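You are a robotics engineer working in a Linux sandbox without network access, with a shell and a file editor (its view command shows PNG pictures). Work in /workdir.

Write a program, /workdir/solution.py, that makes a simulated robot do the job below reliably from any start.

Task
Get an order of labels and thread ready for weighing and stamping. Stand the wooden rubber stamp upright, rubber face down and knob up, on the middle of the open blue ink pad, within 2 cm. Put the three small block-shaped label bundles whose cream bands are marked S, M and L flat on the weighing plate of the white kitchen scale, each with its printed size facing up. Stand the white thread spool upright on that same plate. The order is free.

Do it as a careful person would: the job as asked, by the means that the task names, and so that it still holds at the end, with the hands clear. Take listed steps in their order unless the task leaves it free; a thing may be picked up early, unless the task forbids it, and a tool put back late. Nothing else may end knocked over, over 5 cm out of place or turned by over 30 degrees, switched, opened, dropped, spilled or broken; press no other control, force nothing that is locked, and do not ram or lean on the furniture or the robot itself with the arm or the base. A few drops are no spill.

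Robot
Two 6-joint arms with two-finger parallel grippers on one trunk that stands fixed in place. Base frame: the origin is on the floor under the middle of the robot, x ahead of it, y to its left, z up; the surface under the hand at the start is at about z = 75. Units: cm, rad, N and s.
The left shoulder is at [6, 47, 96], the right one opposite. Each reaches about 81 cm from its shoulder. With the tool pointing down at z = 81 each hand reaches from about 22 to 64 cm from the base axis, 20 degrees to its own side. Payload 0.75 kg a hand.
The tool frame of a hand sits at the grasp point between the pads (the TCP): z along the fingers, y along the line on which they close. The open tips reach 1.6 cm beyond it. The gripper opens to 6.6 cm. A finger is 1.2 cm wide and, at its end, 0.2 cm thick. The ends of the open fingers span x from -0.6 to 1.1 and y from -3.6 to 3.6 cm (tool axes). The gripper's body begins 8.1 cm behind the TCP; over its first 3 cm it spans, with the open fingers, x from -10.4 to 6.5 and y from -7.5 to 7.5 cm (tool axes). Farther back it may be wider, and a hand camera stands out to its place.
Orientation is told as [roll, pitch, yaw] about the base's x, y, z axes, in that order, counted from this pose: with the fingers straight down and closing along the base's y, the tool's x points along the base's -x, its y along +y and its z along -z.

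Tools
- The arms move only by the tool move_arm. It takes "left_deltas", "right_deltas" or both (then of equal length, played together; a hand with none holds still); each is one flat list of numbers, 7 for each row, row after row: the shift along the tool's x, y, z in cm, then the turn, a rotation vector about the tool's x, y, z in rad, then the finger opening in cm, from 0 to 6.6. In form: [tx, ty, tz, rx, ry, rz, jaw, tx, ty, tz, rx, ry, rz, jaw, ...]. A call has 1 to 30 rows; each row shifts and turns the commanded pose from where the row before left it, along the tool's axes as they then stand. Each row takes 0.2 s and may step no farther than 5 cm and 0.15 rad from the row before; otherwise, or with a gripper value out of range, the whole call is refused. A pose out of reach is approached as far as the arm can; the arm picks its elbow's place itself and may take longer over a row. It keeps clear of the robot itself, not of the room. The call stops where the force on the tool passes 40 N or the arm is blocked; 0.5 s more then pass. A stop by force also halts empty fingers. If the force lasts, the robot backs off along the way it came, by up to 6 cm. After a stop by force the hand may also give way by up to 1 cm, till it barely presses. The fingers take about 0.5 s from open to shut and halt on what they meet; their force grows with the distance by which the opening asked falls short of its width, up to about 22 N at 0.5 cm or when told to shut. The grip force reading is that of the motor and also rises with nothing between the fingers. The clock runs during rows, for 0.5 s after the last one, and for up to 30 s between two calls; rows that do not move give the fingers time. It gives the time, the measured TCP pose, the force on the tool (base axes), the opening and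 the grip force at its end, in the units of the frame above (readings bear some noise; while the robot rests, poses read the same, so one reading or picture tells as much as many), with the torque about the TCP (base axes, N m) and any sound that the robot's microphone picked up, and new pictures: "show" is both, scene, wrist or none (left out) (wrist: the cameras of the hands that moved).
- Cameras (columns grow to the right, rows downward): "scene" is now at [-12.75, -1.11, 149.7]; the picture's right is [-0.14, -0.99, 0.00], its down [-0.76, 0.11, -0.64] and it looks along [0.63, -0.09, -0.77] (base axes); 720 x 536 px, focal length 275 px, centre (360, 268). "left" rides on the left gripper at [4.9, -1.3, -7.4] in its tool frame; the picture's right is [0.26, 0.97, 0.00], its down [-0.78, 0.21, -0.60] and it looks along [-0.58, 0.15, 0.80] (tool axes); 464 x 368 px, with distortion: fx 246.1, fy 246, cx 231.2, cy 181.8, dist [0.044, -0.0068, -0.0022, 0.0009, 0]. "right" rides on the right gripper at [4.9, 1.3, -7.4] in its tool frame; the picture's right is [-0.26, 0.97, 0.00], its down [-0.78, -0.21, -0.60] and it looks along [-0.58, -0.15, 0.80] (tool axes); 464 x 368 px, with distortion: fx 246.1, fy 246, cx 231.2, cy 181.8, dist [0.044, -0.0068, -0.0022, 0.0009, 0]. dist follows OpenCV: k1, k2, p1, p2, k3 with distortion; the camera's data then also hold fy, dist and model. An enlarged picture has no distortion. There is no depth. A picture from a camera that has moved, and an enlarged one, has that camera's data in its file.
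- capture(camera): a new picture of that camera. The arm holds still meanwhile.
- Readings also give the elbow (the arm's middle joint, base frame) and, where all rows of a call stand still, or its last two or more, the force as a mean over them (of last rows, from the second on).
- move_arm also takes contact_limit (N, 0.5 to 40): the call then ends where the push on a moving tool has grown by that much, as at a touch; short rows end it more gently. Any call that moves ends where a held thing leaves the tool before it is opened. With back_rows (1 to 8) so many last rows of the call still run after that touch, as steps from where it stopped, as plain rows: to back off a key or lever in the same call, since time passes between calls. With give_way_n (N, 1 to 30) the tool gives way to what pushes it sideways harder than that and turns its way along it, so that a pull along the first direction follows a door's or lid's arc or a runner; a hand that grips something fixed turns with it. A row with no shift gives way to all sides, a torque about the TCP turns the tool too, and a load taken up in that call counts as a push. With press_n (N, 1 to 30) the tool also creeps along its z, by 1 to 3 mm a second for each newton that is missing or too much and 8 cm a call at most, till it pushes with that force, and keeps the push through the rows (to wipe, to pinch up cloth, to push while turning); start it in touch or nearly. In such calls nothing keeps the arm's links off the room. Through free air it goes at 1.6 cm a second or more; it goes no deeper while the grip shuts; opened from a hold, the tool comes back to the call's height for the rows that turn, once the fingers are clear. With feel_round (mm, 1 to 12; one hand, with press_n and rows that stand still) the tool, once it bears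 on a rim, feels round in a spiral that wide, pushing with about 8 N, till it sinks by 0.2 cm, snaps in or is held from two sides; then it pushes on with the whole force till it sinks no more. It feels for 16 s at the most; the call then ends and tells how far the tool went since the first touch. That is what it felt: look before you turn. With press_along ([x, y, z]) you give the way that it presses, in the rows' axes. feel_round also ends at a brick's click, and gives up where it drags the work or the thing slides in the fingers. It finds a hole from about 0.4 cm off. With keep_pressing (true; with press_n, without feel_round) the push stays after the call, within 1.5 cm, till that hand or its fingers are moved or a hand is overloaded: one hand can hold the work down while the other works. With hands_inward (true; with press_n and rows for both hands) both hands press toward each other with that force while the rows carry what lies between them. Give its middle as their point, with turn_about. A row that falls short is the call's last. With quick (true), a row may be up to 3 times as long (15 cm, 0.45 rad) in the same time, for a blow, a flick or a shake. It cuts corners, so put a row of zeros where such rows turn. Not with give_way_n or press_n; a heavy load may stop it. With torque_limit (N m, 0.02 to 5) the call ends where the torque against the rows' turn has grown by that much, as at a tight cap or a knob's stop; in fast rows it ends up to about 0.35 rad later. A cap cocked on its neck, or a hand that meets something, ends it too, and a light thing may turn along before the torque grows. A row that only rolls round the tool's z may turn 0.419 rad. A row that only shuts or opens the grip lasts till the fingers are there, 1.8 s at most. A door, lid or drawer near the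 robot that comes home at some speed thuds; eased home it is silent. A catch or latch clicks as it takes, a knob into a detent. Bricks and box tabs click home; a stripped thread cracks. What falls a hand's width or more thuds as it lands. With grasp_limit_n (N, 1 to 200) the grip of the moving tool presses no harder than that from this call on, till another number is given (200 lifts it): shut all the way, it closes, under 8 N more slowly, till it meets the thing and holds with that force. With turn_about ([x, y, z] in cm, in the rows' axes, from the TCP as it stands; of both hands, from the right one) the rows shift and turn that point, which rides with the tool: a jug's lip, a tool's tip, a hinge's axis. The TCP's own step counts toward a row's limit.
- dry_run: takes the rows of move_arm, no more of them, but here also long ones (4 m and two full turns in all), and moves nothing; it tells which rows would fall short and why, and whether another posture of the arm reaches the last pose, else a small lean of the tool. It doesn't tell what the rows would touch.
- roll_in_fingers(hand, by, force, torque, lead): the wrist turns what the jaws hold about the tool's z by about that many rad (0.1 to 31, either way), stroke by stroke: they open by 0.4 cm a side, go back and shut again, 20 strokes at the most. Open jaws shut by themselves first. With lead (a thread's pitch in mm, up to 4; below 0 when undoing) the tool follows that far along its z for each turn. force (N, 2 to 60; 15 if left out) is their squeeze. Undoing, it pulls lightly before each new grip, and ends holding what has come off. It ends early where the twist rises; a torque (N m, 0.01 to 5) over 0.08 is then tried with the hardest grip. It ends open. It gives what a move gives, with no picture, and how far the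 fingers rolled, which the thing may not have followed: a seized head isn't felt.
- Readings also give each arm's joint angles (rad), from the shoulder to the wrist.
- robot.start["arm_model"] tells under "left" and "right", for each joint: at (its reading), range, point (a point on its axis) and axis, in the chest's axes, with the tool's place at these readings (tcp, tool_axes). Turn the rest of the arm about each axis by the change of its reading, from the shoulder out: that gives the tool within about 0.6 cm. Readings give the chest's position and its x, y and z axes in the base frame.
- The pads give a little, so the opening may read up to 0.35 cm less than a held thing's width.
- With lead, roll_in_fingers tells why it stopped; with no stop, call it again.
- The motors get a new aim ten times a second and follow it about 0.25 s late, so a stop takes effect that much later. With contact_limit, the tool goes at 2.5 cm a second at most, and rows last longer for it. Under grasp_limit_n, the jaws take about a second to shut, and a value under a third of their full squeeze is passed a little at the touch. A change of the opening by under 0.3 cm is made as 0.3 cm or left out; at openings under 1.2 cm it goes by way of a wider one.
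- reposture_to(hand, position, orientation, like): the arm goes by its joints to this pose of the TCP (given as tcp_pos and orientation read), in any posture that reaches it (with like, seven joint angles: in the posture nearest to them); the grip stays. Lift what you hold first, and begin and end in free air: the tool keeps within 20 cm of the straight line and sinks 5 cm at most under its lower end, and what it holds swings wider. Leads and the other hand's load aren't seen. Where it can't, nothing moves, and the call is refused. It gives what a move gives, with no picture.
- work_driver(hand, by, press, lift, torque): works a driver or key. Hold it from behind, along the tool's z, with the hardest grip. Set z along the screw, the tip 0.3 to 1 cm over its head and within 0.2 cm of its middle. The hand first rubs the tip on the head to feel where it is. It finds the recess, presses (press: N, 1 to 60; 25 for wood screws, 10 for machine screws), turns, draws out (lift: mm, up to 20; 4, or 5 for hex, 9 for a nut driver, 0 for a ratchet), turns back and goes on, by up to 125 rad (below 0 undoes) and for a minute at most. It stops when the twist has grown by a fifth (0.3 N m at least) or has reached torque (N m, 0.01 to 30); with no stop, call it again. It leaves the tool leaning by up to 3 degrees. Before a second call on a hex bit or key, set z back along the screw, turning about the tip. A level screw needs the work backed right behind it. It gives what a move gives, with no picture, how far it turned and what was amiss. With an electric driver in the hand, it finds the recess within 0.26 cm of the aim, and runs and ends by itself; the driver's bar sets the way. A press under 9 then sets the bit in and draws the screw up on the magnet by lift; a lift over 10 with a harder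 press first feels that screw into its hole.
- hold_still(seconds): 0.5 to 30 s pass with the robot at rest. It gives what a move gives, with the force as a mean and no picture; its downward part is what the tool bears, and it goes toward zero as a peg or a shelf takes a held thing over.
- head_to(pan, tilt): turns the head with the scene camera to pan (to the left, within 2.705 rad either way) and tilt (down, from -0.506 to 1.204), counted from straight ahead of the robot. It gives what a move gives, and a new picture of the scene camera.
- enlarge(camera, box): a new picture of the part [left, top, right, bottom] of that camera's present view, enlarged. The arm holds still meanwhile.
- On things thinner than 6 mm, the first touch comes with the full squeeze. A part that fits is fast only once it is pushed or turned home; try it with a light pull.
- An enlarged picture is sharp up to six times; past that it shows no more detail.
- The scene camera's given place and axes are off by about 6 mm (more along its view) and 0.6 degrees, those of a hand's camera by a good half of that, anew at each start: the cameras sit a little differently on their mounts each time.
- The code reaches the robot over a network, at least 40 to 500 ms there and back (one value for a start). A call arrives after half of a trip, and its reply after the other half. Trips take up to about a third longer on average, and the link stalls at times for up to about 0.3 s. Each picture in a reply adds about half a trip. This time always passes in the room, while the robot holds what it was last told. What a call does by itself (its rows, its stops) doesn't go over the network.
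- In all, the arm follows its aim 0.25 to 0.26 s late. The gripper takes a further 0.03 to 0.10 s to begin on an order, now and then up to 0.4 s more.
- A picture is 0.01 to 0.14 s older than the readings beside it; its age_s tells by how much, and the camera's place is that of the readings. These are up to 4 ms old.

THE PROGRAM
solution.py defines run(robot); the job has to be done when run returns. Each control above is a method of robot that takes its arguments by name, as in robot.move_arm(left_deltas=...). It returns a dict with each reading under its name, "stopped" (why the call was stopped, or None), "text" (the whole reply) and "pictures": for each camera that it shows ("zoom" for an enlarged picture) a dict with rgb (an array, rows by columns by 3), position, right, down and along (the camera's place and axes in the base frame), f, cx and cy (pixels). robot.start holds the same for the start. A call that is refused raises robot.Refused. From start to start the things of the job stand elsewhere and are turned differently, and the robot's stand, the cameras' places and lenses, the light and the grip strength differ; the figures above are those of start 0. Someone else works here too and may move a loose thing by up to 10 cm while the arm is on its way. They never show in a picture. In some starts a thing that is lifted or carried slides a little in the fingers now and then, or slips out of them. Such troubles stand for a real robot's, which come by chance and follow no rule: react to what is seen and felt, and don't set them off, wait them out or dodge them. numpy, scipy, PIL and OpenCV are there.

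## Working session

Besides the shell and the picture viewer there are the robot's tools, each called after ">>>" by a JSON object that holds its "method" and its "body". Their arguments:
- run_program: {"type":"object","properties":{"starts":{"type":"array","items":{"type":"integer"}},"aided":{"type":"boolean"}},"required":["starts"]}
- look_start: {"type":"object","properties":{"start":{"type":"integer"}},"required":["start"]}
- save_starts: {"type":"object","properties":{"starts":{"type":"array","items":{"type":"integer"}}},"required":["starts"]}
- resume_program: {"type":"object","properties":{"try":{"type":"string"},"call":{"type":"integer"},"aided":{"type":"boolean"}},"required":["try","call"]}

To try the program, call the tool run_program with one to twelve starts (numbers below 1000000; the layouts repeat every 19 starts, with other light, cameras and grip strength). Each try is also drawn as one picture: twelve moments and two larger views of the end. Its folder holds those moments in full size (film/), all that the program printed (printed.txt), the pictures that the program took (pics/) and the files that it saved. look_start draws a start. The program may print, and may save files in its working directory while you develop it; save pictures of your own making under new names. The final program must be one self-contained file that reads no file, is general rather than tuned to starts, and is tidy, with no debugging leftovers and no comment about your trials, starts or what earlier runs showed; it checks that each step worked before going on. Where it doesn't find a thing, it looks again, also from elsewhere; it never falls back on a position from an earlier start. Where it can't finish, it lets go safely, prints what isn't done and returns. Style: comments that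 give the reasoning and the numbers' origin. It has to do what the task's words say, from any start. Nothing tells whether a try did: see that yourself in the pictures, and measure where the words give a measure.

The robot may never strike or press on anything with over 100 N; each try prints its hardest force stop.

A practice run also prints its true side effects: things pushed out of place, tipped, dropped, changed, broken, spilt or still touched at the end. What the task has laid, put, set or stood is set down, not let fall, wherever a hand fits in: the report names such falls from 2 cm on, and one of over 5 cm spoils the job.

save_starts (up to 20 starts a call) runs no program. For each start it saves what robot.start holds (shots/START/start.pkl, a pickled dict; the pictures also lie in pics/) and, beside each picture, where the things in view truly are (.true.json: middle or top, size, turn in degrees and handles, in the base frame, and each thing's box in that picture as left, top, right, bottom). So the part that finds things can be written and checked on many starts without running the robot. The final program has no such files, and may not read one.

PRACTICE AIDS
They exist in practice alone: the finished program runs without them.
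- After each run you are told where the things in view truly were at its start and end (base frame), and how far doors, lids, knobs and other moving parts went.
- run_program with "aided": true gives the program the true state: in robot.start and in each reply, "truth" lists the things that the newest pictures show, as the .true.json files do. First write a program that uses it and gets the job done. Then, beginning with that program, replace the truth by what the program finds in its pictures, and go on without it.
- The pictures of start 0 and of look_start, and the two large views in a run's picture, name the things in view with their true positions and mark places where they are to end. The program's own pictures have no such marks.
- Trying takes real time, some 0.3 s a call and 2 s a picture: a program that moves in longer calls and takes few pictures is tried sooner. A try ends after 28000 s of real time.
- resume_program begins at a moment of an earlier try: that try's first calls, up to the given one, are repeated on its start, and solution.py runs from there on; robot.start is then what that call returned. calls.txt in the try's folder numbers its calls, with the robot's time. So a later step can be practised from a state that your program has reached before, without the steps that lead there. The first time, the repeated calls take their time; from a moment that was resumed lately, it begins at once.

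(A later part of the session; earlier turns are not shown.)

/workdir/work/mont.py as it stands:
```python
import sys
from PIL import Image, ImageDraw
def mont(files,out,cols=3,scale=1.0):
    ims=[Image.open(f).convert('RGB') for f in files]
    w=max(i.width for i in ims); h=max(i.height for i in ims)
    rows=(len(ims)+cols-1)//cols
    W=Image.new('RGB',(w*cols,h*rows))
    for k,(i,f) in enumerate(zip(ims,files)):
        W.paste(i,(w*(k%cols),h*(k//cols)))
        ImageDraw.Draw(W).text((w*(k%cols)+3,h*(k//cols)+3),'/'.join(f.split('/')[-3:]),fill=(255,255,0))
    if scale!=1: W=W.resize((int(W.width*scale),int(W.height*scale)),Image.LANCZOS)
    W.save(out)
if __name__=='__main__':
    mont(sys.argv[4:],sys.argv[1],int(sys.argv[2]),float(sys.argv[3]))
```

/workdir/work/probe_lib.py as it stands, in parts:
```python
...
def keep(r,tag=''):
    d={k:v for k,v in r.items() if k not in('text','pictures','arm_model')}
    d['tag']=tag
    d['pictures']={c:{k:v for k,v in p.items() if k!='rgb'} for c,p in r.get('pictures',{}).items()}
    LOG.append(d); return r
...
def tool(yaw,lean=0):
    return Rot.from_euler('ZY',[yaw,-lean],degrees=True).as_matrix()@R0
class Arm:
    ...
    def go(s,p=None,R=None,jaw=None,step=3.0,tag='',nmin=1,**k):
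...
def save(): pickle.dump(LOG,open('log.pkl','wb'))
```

View /workdir/work/b.png

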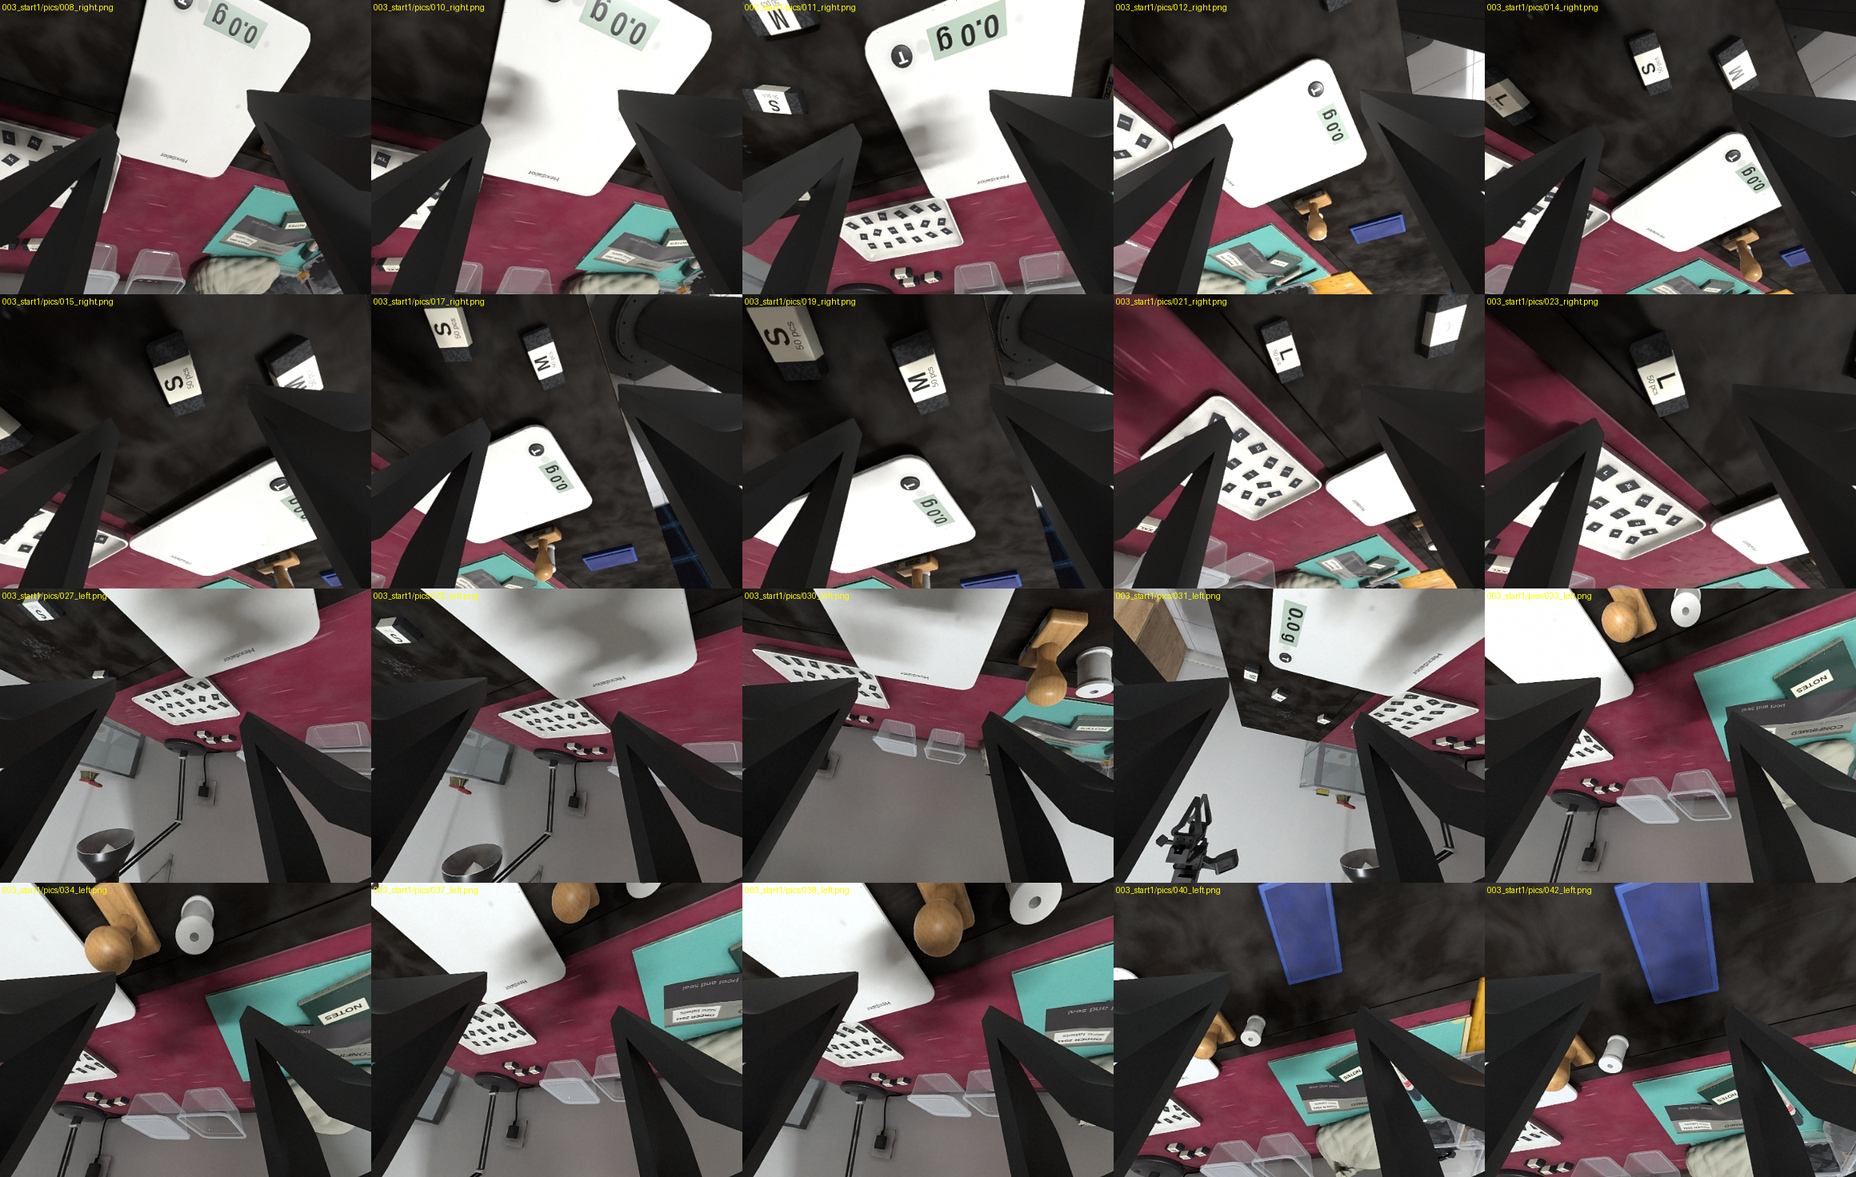

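View /workdir/work/a.png

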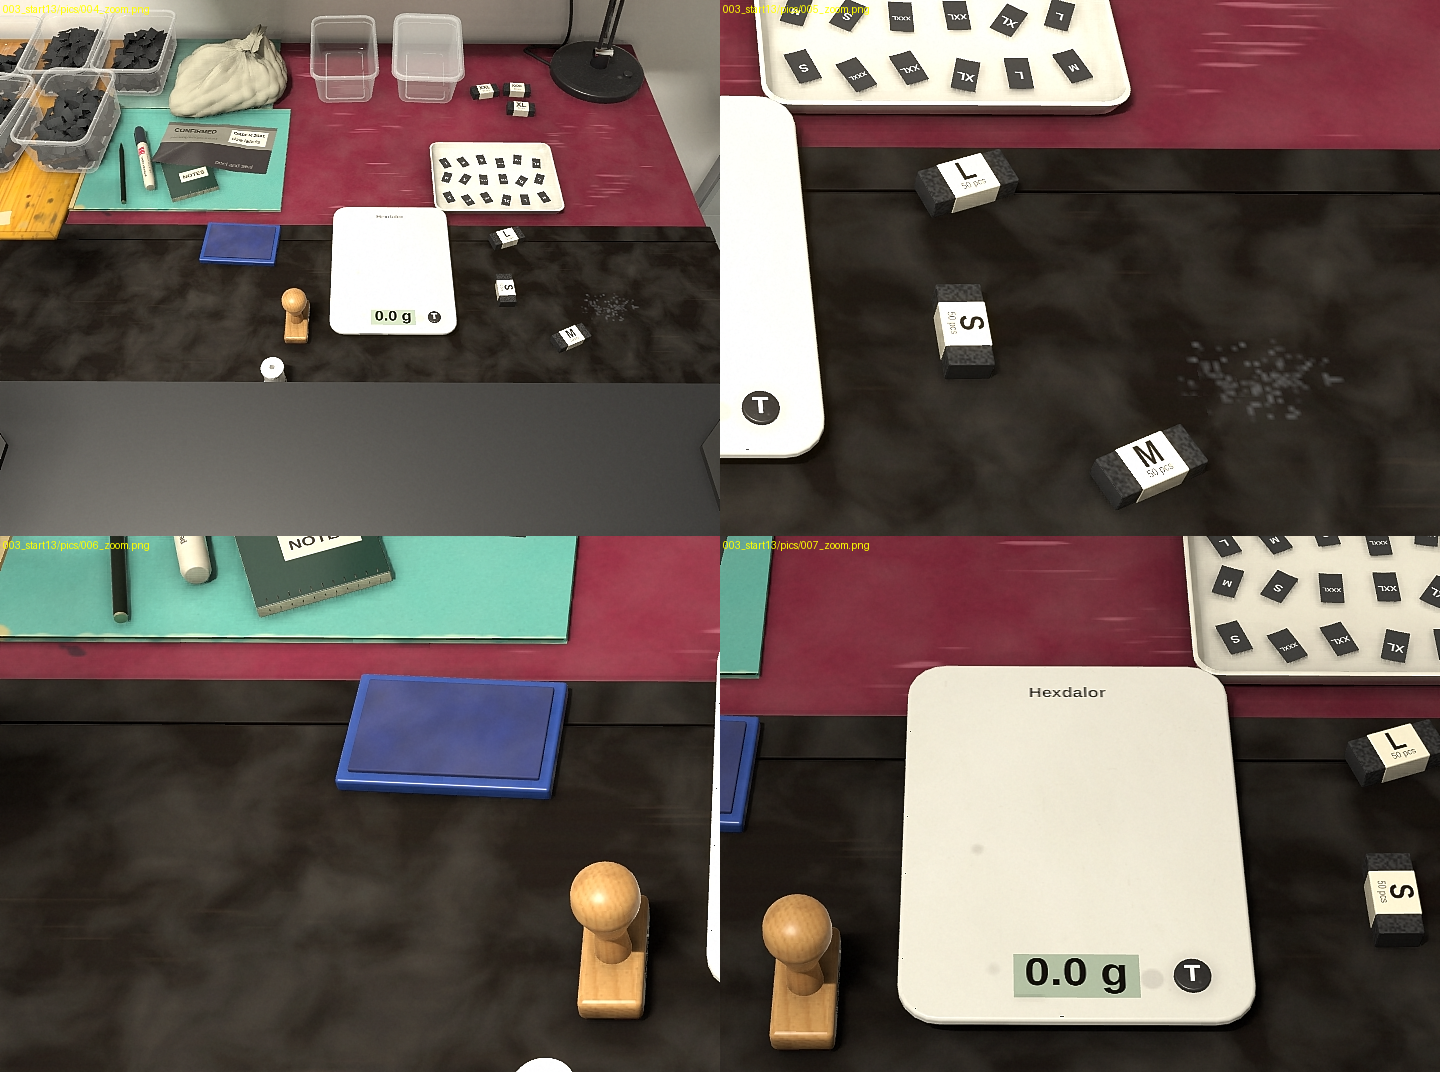

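```bash
cd /workdir; cat > work/data.py <<'EOF'
import pickle,json,glob,numpy as np,cv2,os
np.set_printoptions(precision=2,suppress=True,linewidth=170)
def load(run):
    """list of (logentry, camname, picdict with rgb)"""
    LOG=pickle.load(open(f'{run}/log.pkl','rb'))
    files=sorted(glob.glob(f'{run}/pics/*.png'))
    metas=[(f,json.load(open(f[:-4]+'.json'))) for f in files]
    out=[];used=set()
    for e in LOG:
        for c,p in e['pictures'].items():
            for f,m in metas:
                if f not in used and f.endswith(f'_{c}.png') and np.allclose(m['position'],p['position'],atol=.011) and abs(m['cx']-p['cx'])<.11 and abs(m['cy']-p['cy'])<.11:
                    used.add(f);q=dict(p);q['rgb']=cv2.imread(f)[...,::-1].copy();q['file']=f;out.append((e,c,q));break
    return out,LOG
def truth(LOG):
    T={}
    for t in LOG[0]['truth']: T.setdefault(t['name'],[]).append(t)
    return T
def proj(p,X):
    R=np.array([p['right'],p['down'],p['along']]).T
    c=(np.asarray(X,float).reshape(-1,3)-p['position'])@R
    K=np.array([[p['f'],0,p['cx']],[0,p.get('fy',p['f']),p['cy']],[0,0,1]])
    return cv2.projectPoints(c,np.zeros(3),np.zeros(3),K,np.array(p.get('dist',np.zeros(5)),float))[0][:,0]
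def rect(p,c,yaw,w,h,s):
    a,b=np.meshgrid((np.arange(int(w*s))+.5)/s-w/2,-((np.arange(int(h*s))+.5)/s-h/2))
    y=np.radians(yaw)
    X=np.stack([c[0]+a*np.cos(y)-b*np.sin(y),c[1]+a*np.sin(y)+b*np.cos(y),c[2]+0*a],-1)
    uv=proj(p,X).reshape(*a.shape,2).astype(np.float32)
    return cv2.remap(p['rgb'],uv[...,0]-.5,uv[...,1]-.5,cv2.INTER_CUBIC)
def grid(im,s,w,h,st=1):
    im=im.copy()
    for k in range(-int(w/2),int(w/2)+1,st):
        for l in range(-int(h/2),int(h/2)+1,st):
            cv2.drawMarker(im,(int((k+w/2)*s),int((l+h/2)*s)),(255,0,0) if k or l else (0,255,0),cv2.MARKER_CROSS,5)
    return im
EOF
cat > work/m1.py <<'EOF'
from data import *
D,LOG=load('runs/003_start13');T=truth(LOG)
Z=[p for e,c,p in D if c=='zoom']
ims=[grid(rect(Z[1],[*t['centre'][:2],76.35],t['yaw'],7,5,80),80,7,5) for t in T['label bundle']]
a=np.hstack(ims)
t=T['kitchen scale'][0]
b=grid(rect(Z[3],[*t['centre'][:2],76.8],t['yaw'],20,25,32),32,20,25)
t=T['ink pad'][0]
c=grid(rect(Z[2],[*t['centre'][:2],76.1],t['yaw'],16,12.5,64),64,16,12.5)
W=np.zeros((1200,1680,3),np.uint8);W[:400]=a;W[400:,:640]=b;W[400:,640:640+1024]=c
cv2.imwrite('work/a.png',W[...,::-1])
EOF
PYTHONPATH=work python3 work/m1.py
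```

```text
Traceback (most recent call last):
  File "/workdir/work/m1.py", line 1, in <module>
    from data import *
  File "/workdir/work/data.py", line 1, in <module>
    import pickle,json,glob,numpy as np,cv2,os
ModuleNotFoundError: No module named 'cv2'
```

View /workdir/work/a.png

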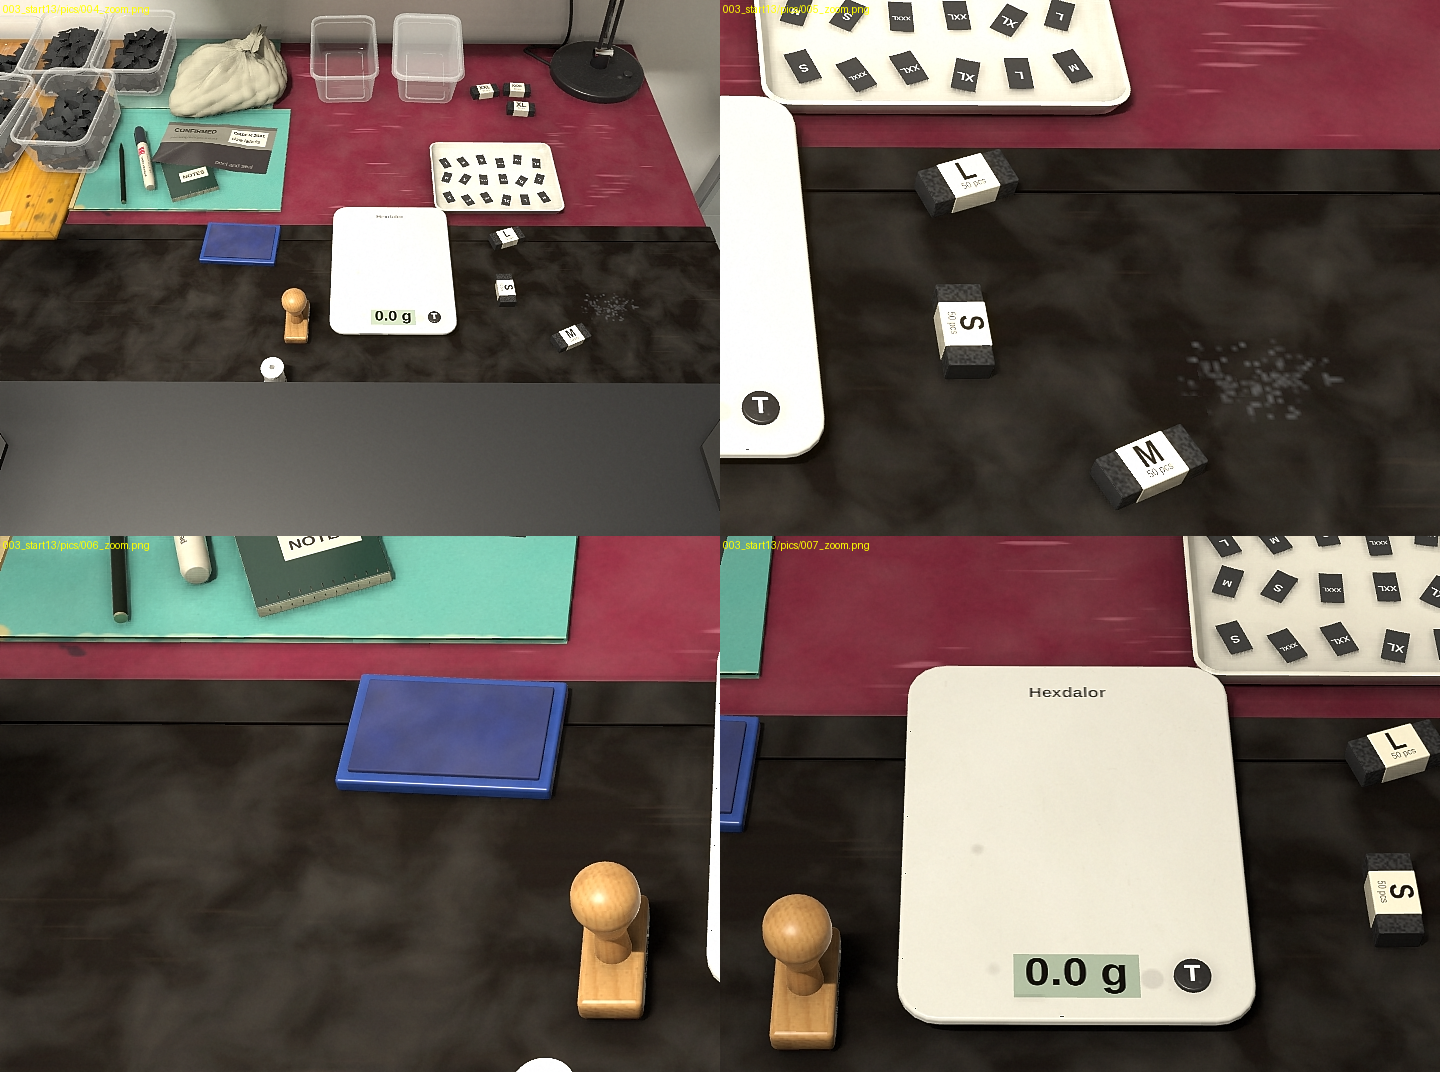

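```bash
cd /workdir; python3 work/m1.py && echo ok
```

```text
ok
```

View /workdir/work/a.png

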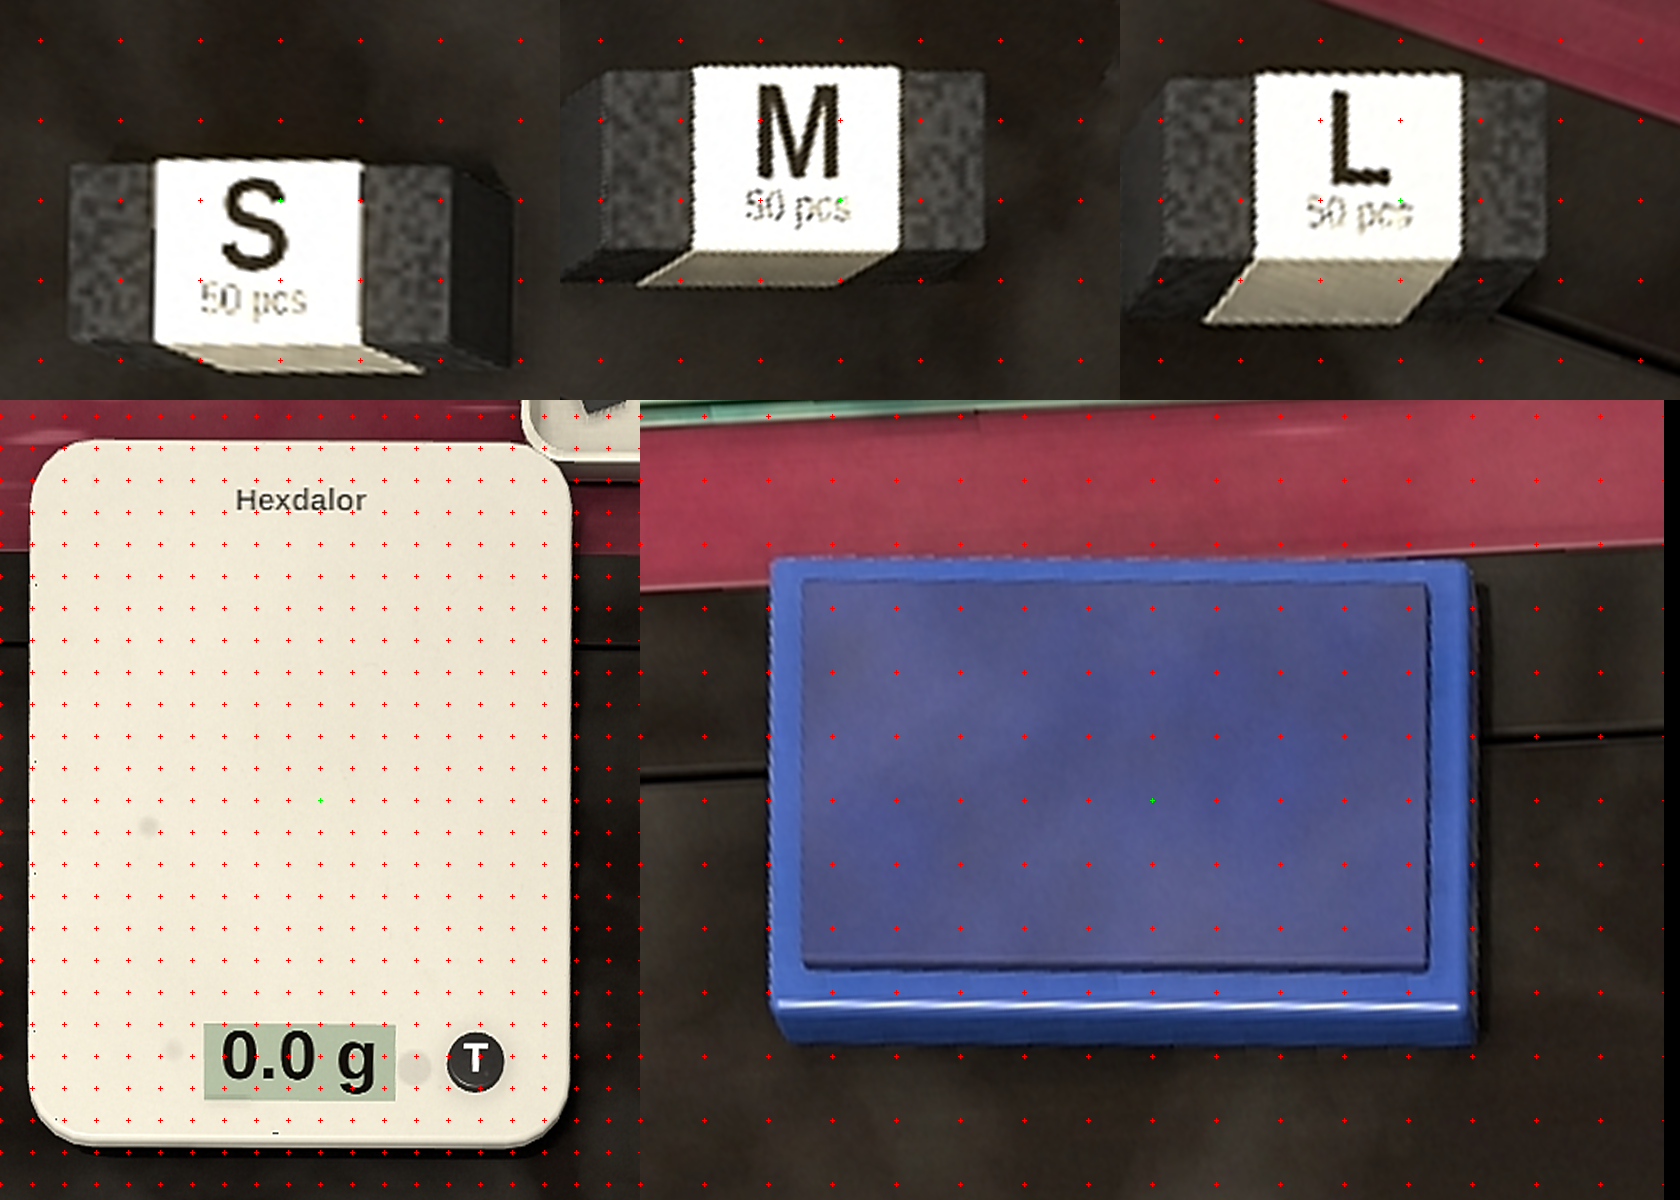

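```bash
cd /workdir; cat work/probe_lib.py > solution.py; cat >> solution.py <<'EOF'
import builtins
def print(*a): 
    with open('log.txt','a') as f: builtins.print(*a,file=f)
def run(robot):
    T=robot.start['truth']; keep(robot.start,'start')
    get=lambda n:[t for t in T if t['name']==n]
    L,R=Arm(robot,'left'),Arm(robot,'right')
    def zoom(cam,p,X,w,tag):
        u,v=proj(p,X)
        keep(robot.enlarge(camera=cam,box=[int(u-w),int(v-w*.75),int(u+w),int(v+w*.75)]),tag)
    L.go([28,45,100],tool(0),step=4.5)
    # the hand against the white scale and seen from the side
    r=keep(robot.head_to(pan=0.0,tilt=0.75));p=r['pictures']['scene']
    sp=get('thread spool')[0]['centre'];st=get('rubber stamp')[0]['centre']
    zoom('scene',p,sp,45,'spool');zoom('scene',p,st,45,'stamp')
    for yaw,lean in[(0,0),(90,0),(0,-50)]:
        R.go([30,-12,112],tool(yaw,lean));zoom('scene',p,R.p+[0,0,7],70,'hand')
    sc=np.array(get('kitchen scale pan')[0]['top'])
    R.go([sc[0]-8,sc[1]-5,90],tool(30,0))
    R.go([sc[0]-5,sc[1]-3,81.5],tool(30,0))
    for j in[6.6,4.5,2.2,0.6]:
        R.go(jaw=j,nmin=3,tag='jaw',show='wrist')
    R.go([sc[0]-5,sc[1]-3,90],jaw=3)
    # touch the table
    R.go([33,-30,90],tool(30,0));R.go([33,-30,78.5])
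    R.go([33,-30,77.0],step=.5,tag='pre')
    r=R.go([33,-30,74],step=.5,contact_limit=4,tag='touch',show='both');print(r['text'])
    R.go(nmin=2,tag='still')
    R.go(R.ap+[0,0,.5],tag='up.5');R.go(R.ap+[0,0,.5],tag='up.5');R.go(R.ap+[0,0,1],tag='up1');R.go(R.ap+[0,0,1],tag='up1');R.go(R.ap+[0,0,5],tag='up5')
    R.go(R.ap+[0,0,-4],tag='down4')
    r=R.go(R.ap+[0,0,-6],step=1,contact_limit=3,tag='touch',show='both');print(r['text'])
    R.go(R.ap+[0,0,8],tag='up8')
    R.go([28,-45,100],tool(0),step=4.5)
    # side views of the stamp and the spool
    for c,y,tag in[(st,-90,'stamp'),(st,-10,'stamp'),(sp,-70,'spool')]:
        Rr=tool(y,35);d=Rr@np.array([-.58,.15,.8])
        L.go(np.array(c)-Rr@[4.9,-1.3,-7.4]-d*21+[0,0,12],Rr)
        r=L.go(np.array(c)-Rr@[4.9,-1.3,-7.4]-d*21,tag=tag,show='wrist')
        keep(robot.enlarge(camera='left',box=[131,102,331,262]),tag)
        L.go(L.ap+[0,0,12])
    save()
EOF
```

```text
(no output)
```

>>> {"method": "run_program", "body": {"starts": [8], "aided": true}}

```text
start 8: the program ran to its end; ended at 72 s after 43 calls; force stops 3, the hardest at 40 N; side effects: none; picture: runs/004_start8/film.png
truly, at the start (base frame, cm): rubber stamp middle [37.3, 15.6, 78.9], turned 0.0 degrees; ink pad middle [35.5, 29.0, 75.6], turned 160.0 degrees; label bundle middle [44.2, -29.6, 75.7], turned 155.0 degrees; kitchen scale pan top [40.8, -10.0, 76.8], turned -90.0 degrees; label bundle middle [27.2, -29.1, 75.7], turned -11.0 degrees; label bundle middle [27.9, -35.1, 75.7], turned -126.0 degrees; thread spool middle [24.5, 20.5, 77.1], turned 163.0 degrees; kitchen scale tare button middle [30.4, -15.5, 76.9], slid to -0.0 (shut 0.0, open 0.2); kitchen scale middle [39.0, -10.0, 75.9], turned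 -90.0 degrees; size label middle [53.1, -22.5, 74.9], turned 26.0 degrees; size label middle [53.7, -19.5, 74.9], turned 19.0 degrees; size label middle [53.6, -25.4, 74.9], turned 21.0 degrees; size label middle [53.1, -28.5, 74.9], turned -16.0 degrees; size label middle [53.2, -31.5, 74.9], turned 0.0 degrees; size label middle [57.6, -22.4, 74.9], turned -32.0 degrees; size label middle [58.0, -19.5, 74.9], turned -20.0 degrees
truly, at the end (base frame, cm): rubber stamp middle [37.3, 15.6, 78.9], turned 0.0 degrees; ink pad middle [35.5, 29.0, 75.6], turned 160.0 degrees; label bundle middle [44.2, -29.6, 75.7], turned 155.0 degrees; kitchen scale pan top [40.8, -10.0, 76.8], turned -90.0 degrees; label bundle middle [27.2, -29.1, 75.7], turned -11.0 degrees; label bundle middle [27.9, -35.1, 75.7], turned -126.0 degrees; thread spool middle [24.5, 20.5, 77.1], turned 163.0 degrees; size label middle [61.5, -22.4, 74.9], turned 27.0 degrees; size label middle [57.6, -22.4, 74.9], turned -32.0 degrees; size label middle [62.0, -25.5, 74.9], turned 10.0 degrees; size label middle [57.5, -25.4, 74.9], turned -2.0 degrees; sorting tray middle [57.5, -27.0, 75.3], turned -90.0 degrees; size label middle [61.3, -28.6, 74.9], turned 3.0 degrees; size label middle [57.6, -28.6, 74.9], turned 1.0 degrees; size label middle [62.1, -31.5, 74.9], turned -10.0 degrees; size label middle [57.2, -31.5, 74.9], turned -34.0 degrees
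truly, parts that move: kitchen scale tare button slides from 0 (shut) to 2 (open) mm: -0 at the start, -0 to -0 on the way, -0 at the end
```

```bash
cd /workdir; grep -E "^(left|right) |stop|touch" runs/004_start8/log.txt | cut -c1-260; P=runs/004_start8/pics; python3 work/mont.py work/a.png 3 0.9 $P/*_zoom.png;  python3 work/mont.py work/b.png 3 1 $(ls $P/*_right.png | grep -v 000_)
```

```text
left  t 2.7 aim [ 28.  45. 100.] err [-0.04 -0.2  -0.31] rot [-0.63  0.8  -0.17] F [11.2 -1.2  4. ] gap 6.61 0.1 q [ 0.09 -0.43  0.    2.2   0.01  1.38  0.08] None
right  t 7.4 aim [ 30. -12. 112.] err [ 0.02 -0.27  0.16] rot [ 0.   -0.29  0.11] F [-12.1 -17.  -14.2] gap 6.61 0.0 q [ 0.97  0.26  0.    1.02 -0.    1.86  0.96] None
right  t 11.7 aim [ 30. -12. 112.] err [-0.13 -0.11  0.22] rot [-0.11 -0.23 -0.1 ] F [-2.2 -3.2 -0.6] gap 6.61 0.1 q [ 0.97  0.26  0.    1.01 -0.    1.87 -0.6 ] None
right  t 14.1 aim [ 30. -12. 112.] err [-0.22 -0.2   0.1 ] rot [ 28.58 -29.62  61.89] F [-16.2 -22.  -17.4] gap 6.61 0.0 q [ 0.94  0.47  0.    0.71  0.09  2.19 -0.2 ] None
right  t 17.3 aim [ 32.8 -15.   90. ] err [ 4.02 17.13  6.84] rot [ 28.52 -29.37  62.  ] F [1.2 2.7 6.3] gap 6.61 0.1 q [ 0.93  0.41  0.    1.45  0.41  0.68 -0.96] None
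right  t 18.9 aim [ 35.8 -13.   81.5] err [ 1.74 22.78 10.04] rot [ 28.44 -28.79  61.71] F [-13.6 -21.7  -0.9] gap 6.61 0.0 q [ 1.    0.71  0.    1.12  0.33  0.7  -0.83] None
right jaw t 20.4 aim [ 35.8 -13.   81.5] err [ 1.73 22.91 10.11] rot [ 28.56 -28.87  61.77] F [-11.8 -20.7  -2.1] gap 6.61 0.1 q [ 1.    0.71  0.    1.11  0.33  0.7  -0.83] None
right jaw t 22.3 aim [ 35.8 -13.   81.5] err [ 1.73 22.94 10.08] rot [ 28.56 -28.87  61.77] F [-12.5 -19.8  -1.3] gap 4.48 0.2 q [ 1.    0.72  0.    1.11  0.33  0.7  -0.83] None
right jaw t 24.2 aim [ 35.8 -13.   81.5] err [ 1.77 22.96 10.07] rot [ 28.56 -28.87  61.77] F [ -7.5 -11.8   0.6] gap 2.2 0.1 q [ 1.    0.72  0.    1.11  0.33  0.7  -0.83] None
right jaw t 26.4 aim [ 35.8 -13.   81.5] err [ 1.76 22.97 10.06] rot [ 28.56 -28.87  61.77] F [ -8.7 -13.1  -0.6] gap 0.61 0.1 q [ 1.    0.72  0.    1.11  0.33  0.7  -0.83] None
right  t 28.1 aim [ 35.8 -13.   90. ] err [ 0.46 18.35  6.38] rot [ 27.82 -27.63  61.38] F [13.  19.7 -0.3] gap 3.0 0.1 q [ 0.97  0.51  0.    1.29  0.33  0.75 -0.84] None
right  t 30.2 aim [ 33. -30.  90.] err [17.36 26.32  4.2 ] rot [ 28.49 -28.75  61.21] F [-19.1 -14.4  -1.7] gap 3.0 0.0 q [ 0.65  0.64  0.    1.16  0.55  0.87 -1.24] None
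right  t 31.9 aim [ 33.  -30.   78.5] err [19.32 33.13  6.68] rot [ 28.63 -28.75  61.2 ] F [-23.9 -20.8   1.6] gap 3.0 0.0 q [ 0.72  1.    0.    0.79  0.5   0.85 -1.16] None
right pre t 33.3 aim [ 33. -30.  77.] err [19.65 34.12  6.96] rot [ 28.6  -28.8   61.18] F [-26.  -23.4   2.1] gap 3.0 0.1 q [ 0.73  1.07  0.    0.69  0.49  0.87 -1.13] None
right touch t 35.5 aim [ 33. -30.  74.] err [20.03 35.86  7.73] rot [ 28.61 -28.76  61.15] F [-25.5 -22.9   3.6] gap 3.0 0.0 q [ 0.74  1.23  0.    0.45  0.45  0.93 -1.06] None
right joints allow a turn about the tool's z of: [4.014, -1.92]
right still t 37.1 aim [ 33. -30.  74.] err [19.99 35.95  7.74] rot [ 28.6  -28.8   61.18] F [-23.  -20.1   2.8] gap 3.0 0.0 q [ 0.75  1.23  0.    0.44  0.45  0.93 -1.06] None
right up.5 t 38.3 aim [ 33.  -30.   74.5] err [19.75 35.68  6.43] rot [ 28.31 -27.85  61.26] F [12.2 11.4 -1.3] gap 3.0 0.1 q [ 0.75  1.23  0.    0.47  0.45  0.93 -1.06] None
right up.5 t 39.7 aim [ 33. -30.  75.] err [19.31 35.16  4.47] rot [ 27.98 -26.55  61.31] F [14.  12.1 -0.8] gap 3.0 0.0 q [ 0.74  1.22  0.    0.54  0.46  0.9  -1.09] stopped in row 1 (right hand): the force on the tool passed its limit at 40 N (the readings a
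right up1 t 41.1 aim [ 33. -30.  76.] err [18.75 34.48  2.26] rot [ 27.82 -25.01  61.21] F [7.7 6.  1.2] gap 3.0 0.1 q [ 0.74  1.2   0.    0.61  0.47  0.88 -1.11] stopped in row 1 (right hand): the force on the tool passed its limit at 40 N (the readings are f
right up1 t 42.6 aim [ 33. -30.  77.] err [17.99 33.81 -0.14] rot [ 27.43 -22.66  61.27] F [-20.1 -17.4   3.4] gap 3.0 0.1 q [ 0.74  1.19  0.    0.66  0.48  0.88 -1.12] stopped in row 1 (right hand): the force on the tool passed its limit at 40 N (the readings
right up5 t 43.9 aim [ 33. -30.  82.] err [17.16 30.88 -2.7 ] rot [ 27.22 -21.3   61.23] F [23.9 20.7 -6.7] gap 3.0 0.0 q [ 0.71  1.02  0.    0.91  0.52  0.84 -1.19] None
right down4 t 45.4 aim [ 33. -30.  78.] err [18.08 33.1   0.5 ] rot [ 27.4  -23.42  61.36] F [-23.5 -19.9   4.7] gap 3.0 0.1 q [ 0.73  1.12  0.    0.74  0.49  0.85 -1.14] None
right touch t 46.8 aim [ 33. -30.  72.] err [17.87 33.09  5.68] rot [ 27.38 -22.8   61.48] F [20.3 18.1 -4.4] gap 3.0 0.1 q [ 0.73  1.13  0.    0.74  0.49  0.85 -1.15] stopped in row 1 (right hand): the force on the tool changed by as much as was asked; the co
right joints allow a turn about the tool's z of: [4.189, -1.92]
stops so far: 3, the hardest at 40 N
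stopped in row 1 (right hand): the force on the tool changed by as much as was asked; the commanded pose now lies on the row's line, as far along as the tool got
right up8 t 48.6 aim [ 33. -30.  80.] err [17.34 28.78  3.49] rot [ 27.21 -22.55  61.31] F [19.8 18.6 -6.5] gap 3.0 0.0 q [ 0.68  0.89  0.    1.03  0.53  0.84 -1.23] None
right  t 50.7 aim [ 28. -45. 100.] err [31.97 23.09 -4.83] rot [ 28.18 -22.58  61.13] F [-8.7 -3.3 -7.2] gap 3.0 0.2 q [ 0.26  0.73  0.    0.93  0.58  1.28 -0.95] None
left  t 54.4 aim [35.45 26.96 94.42] err [-0.2   0.26 -0.17] rot [-0.29  0.09  0.61] F [-10.7   2.8  -1.1] gap 6.61 0.0 q [ 0.28 -0.04  0.    2.16  0.74  0.97 -1.7 ] None
left stamp t 56.1 aim [35.45 26.96 82.42] err [ 0.09 -0.17  0.47] rot [-1.04 -0.32 -0.18] F [3.2 0.1 5.8] gap 6.61 0.2 q [ 0.28  0.26  0.    2.27  1.04  0.71 -2.14] None
left  t 58.4 aim [35.45 26.96 94.42] err [-0.4  -0.1  -0.91] rot [-0.42  1.54  0.1 ] F [ 0.1 -0.7 -9.6] gap 6.61 0.1 q [ 0.28 -0.01  0.    2.16  0.74  0.98 -1.71] None
left  t 61.7 aim [25.8  15.75 94.42] err [-0.04  0.3   0.08] rot [-0.63  0.22 -0.03] F [-1.8 11.5 -1.7] gap 6.61 0.1 q [ 1.28 -0.06  0.    2.16 -0.73  0.87  1.55] None
left stamp t 63.4 aim [25.8  15.75 82.42] err [ 0.13 -0.2   0.53] rot [-1.04 -0.24  0.48] F [ 1.3 -2.9  5.8] gap 6.61 0.1 q [ 1.29  0.25  0.    2.28 -1.1   0.61  2.06] None
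left  t 65.7 aim [25.8  15.75 94.42] err [-0.07  0.23 -1.06] rot [ 0.9   0.47 -0.16] F [ 0.4  1.6 -8.5] gap 6.61 0.0 q [ 1.28 -0.02  0.    2.17 -0.74  0.86  1.56] None
left  t 68.4 aim [18.88 30.54 92.62] err [ 0.06 -0.19 -0.12] rot [-0.49 -0.18 -0.13] F [ 9.2 -8.1  0.1] gap 6.61 0.1 q [ 0.57 -0.76  0.    2.78  0.59  0.69 -1.03] None
left spool t 69.8 aim [18.88 30.54 80.62] err [ 0.15 -0.34  5.16] rot [-1.19 -0.43 -0.07] F [3.  2.4 5.2] gap 6.61 0.1 q [ 0.56 -0.45  0.    2.93  1.24  0.39 -1.77] None
left  t 72.1 aim [18.88 30.54 92.62] err [-0.25  0.08  4.06] rot [-0.3   0.79  0.08] F [ 3.6 -2.3 -9. ] gap 6.61 0.0 q [ 0.56 -0.85  0.    2.67  0.48  0.89 -0.89] None
```

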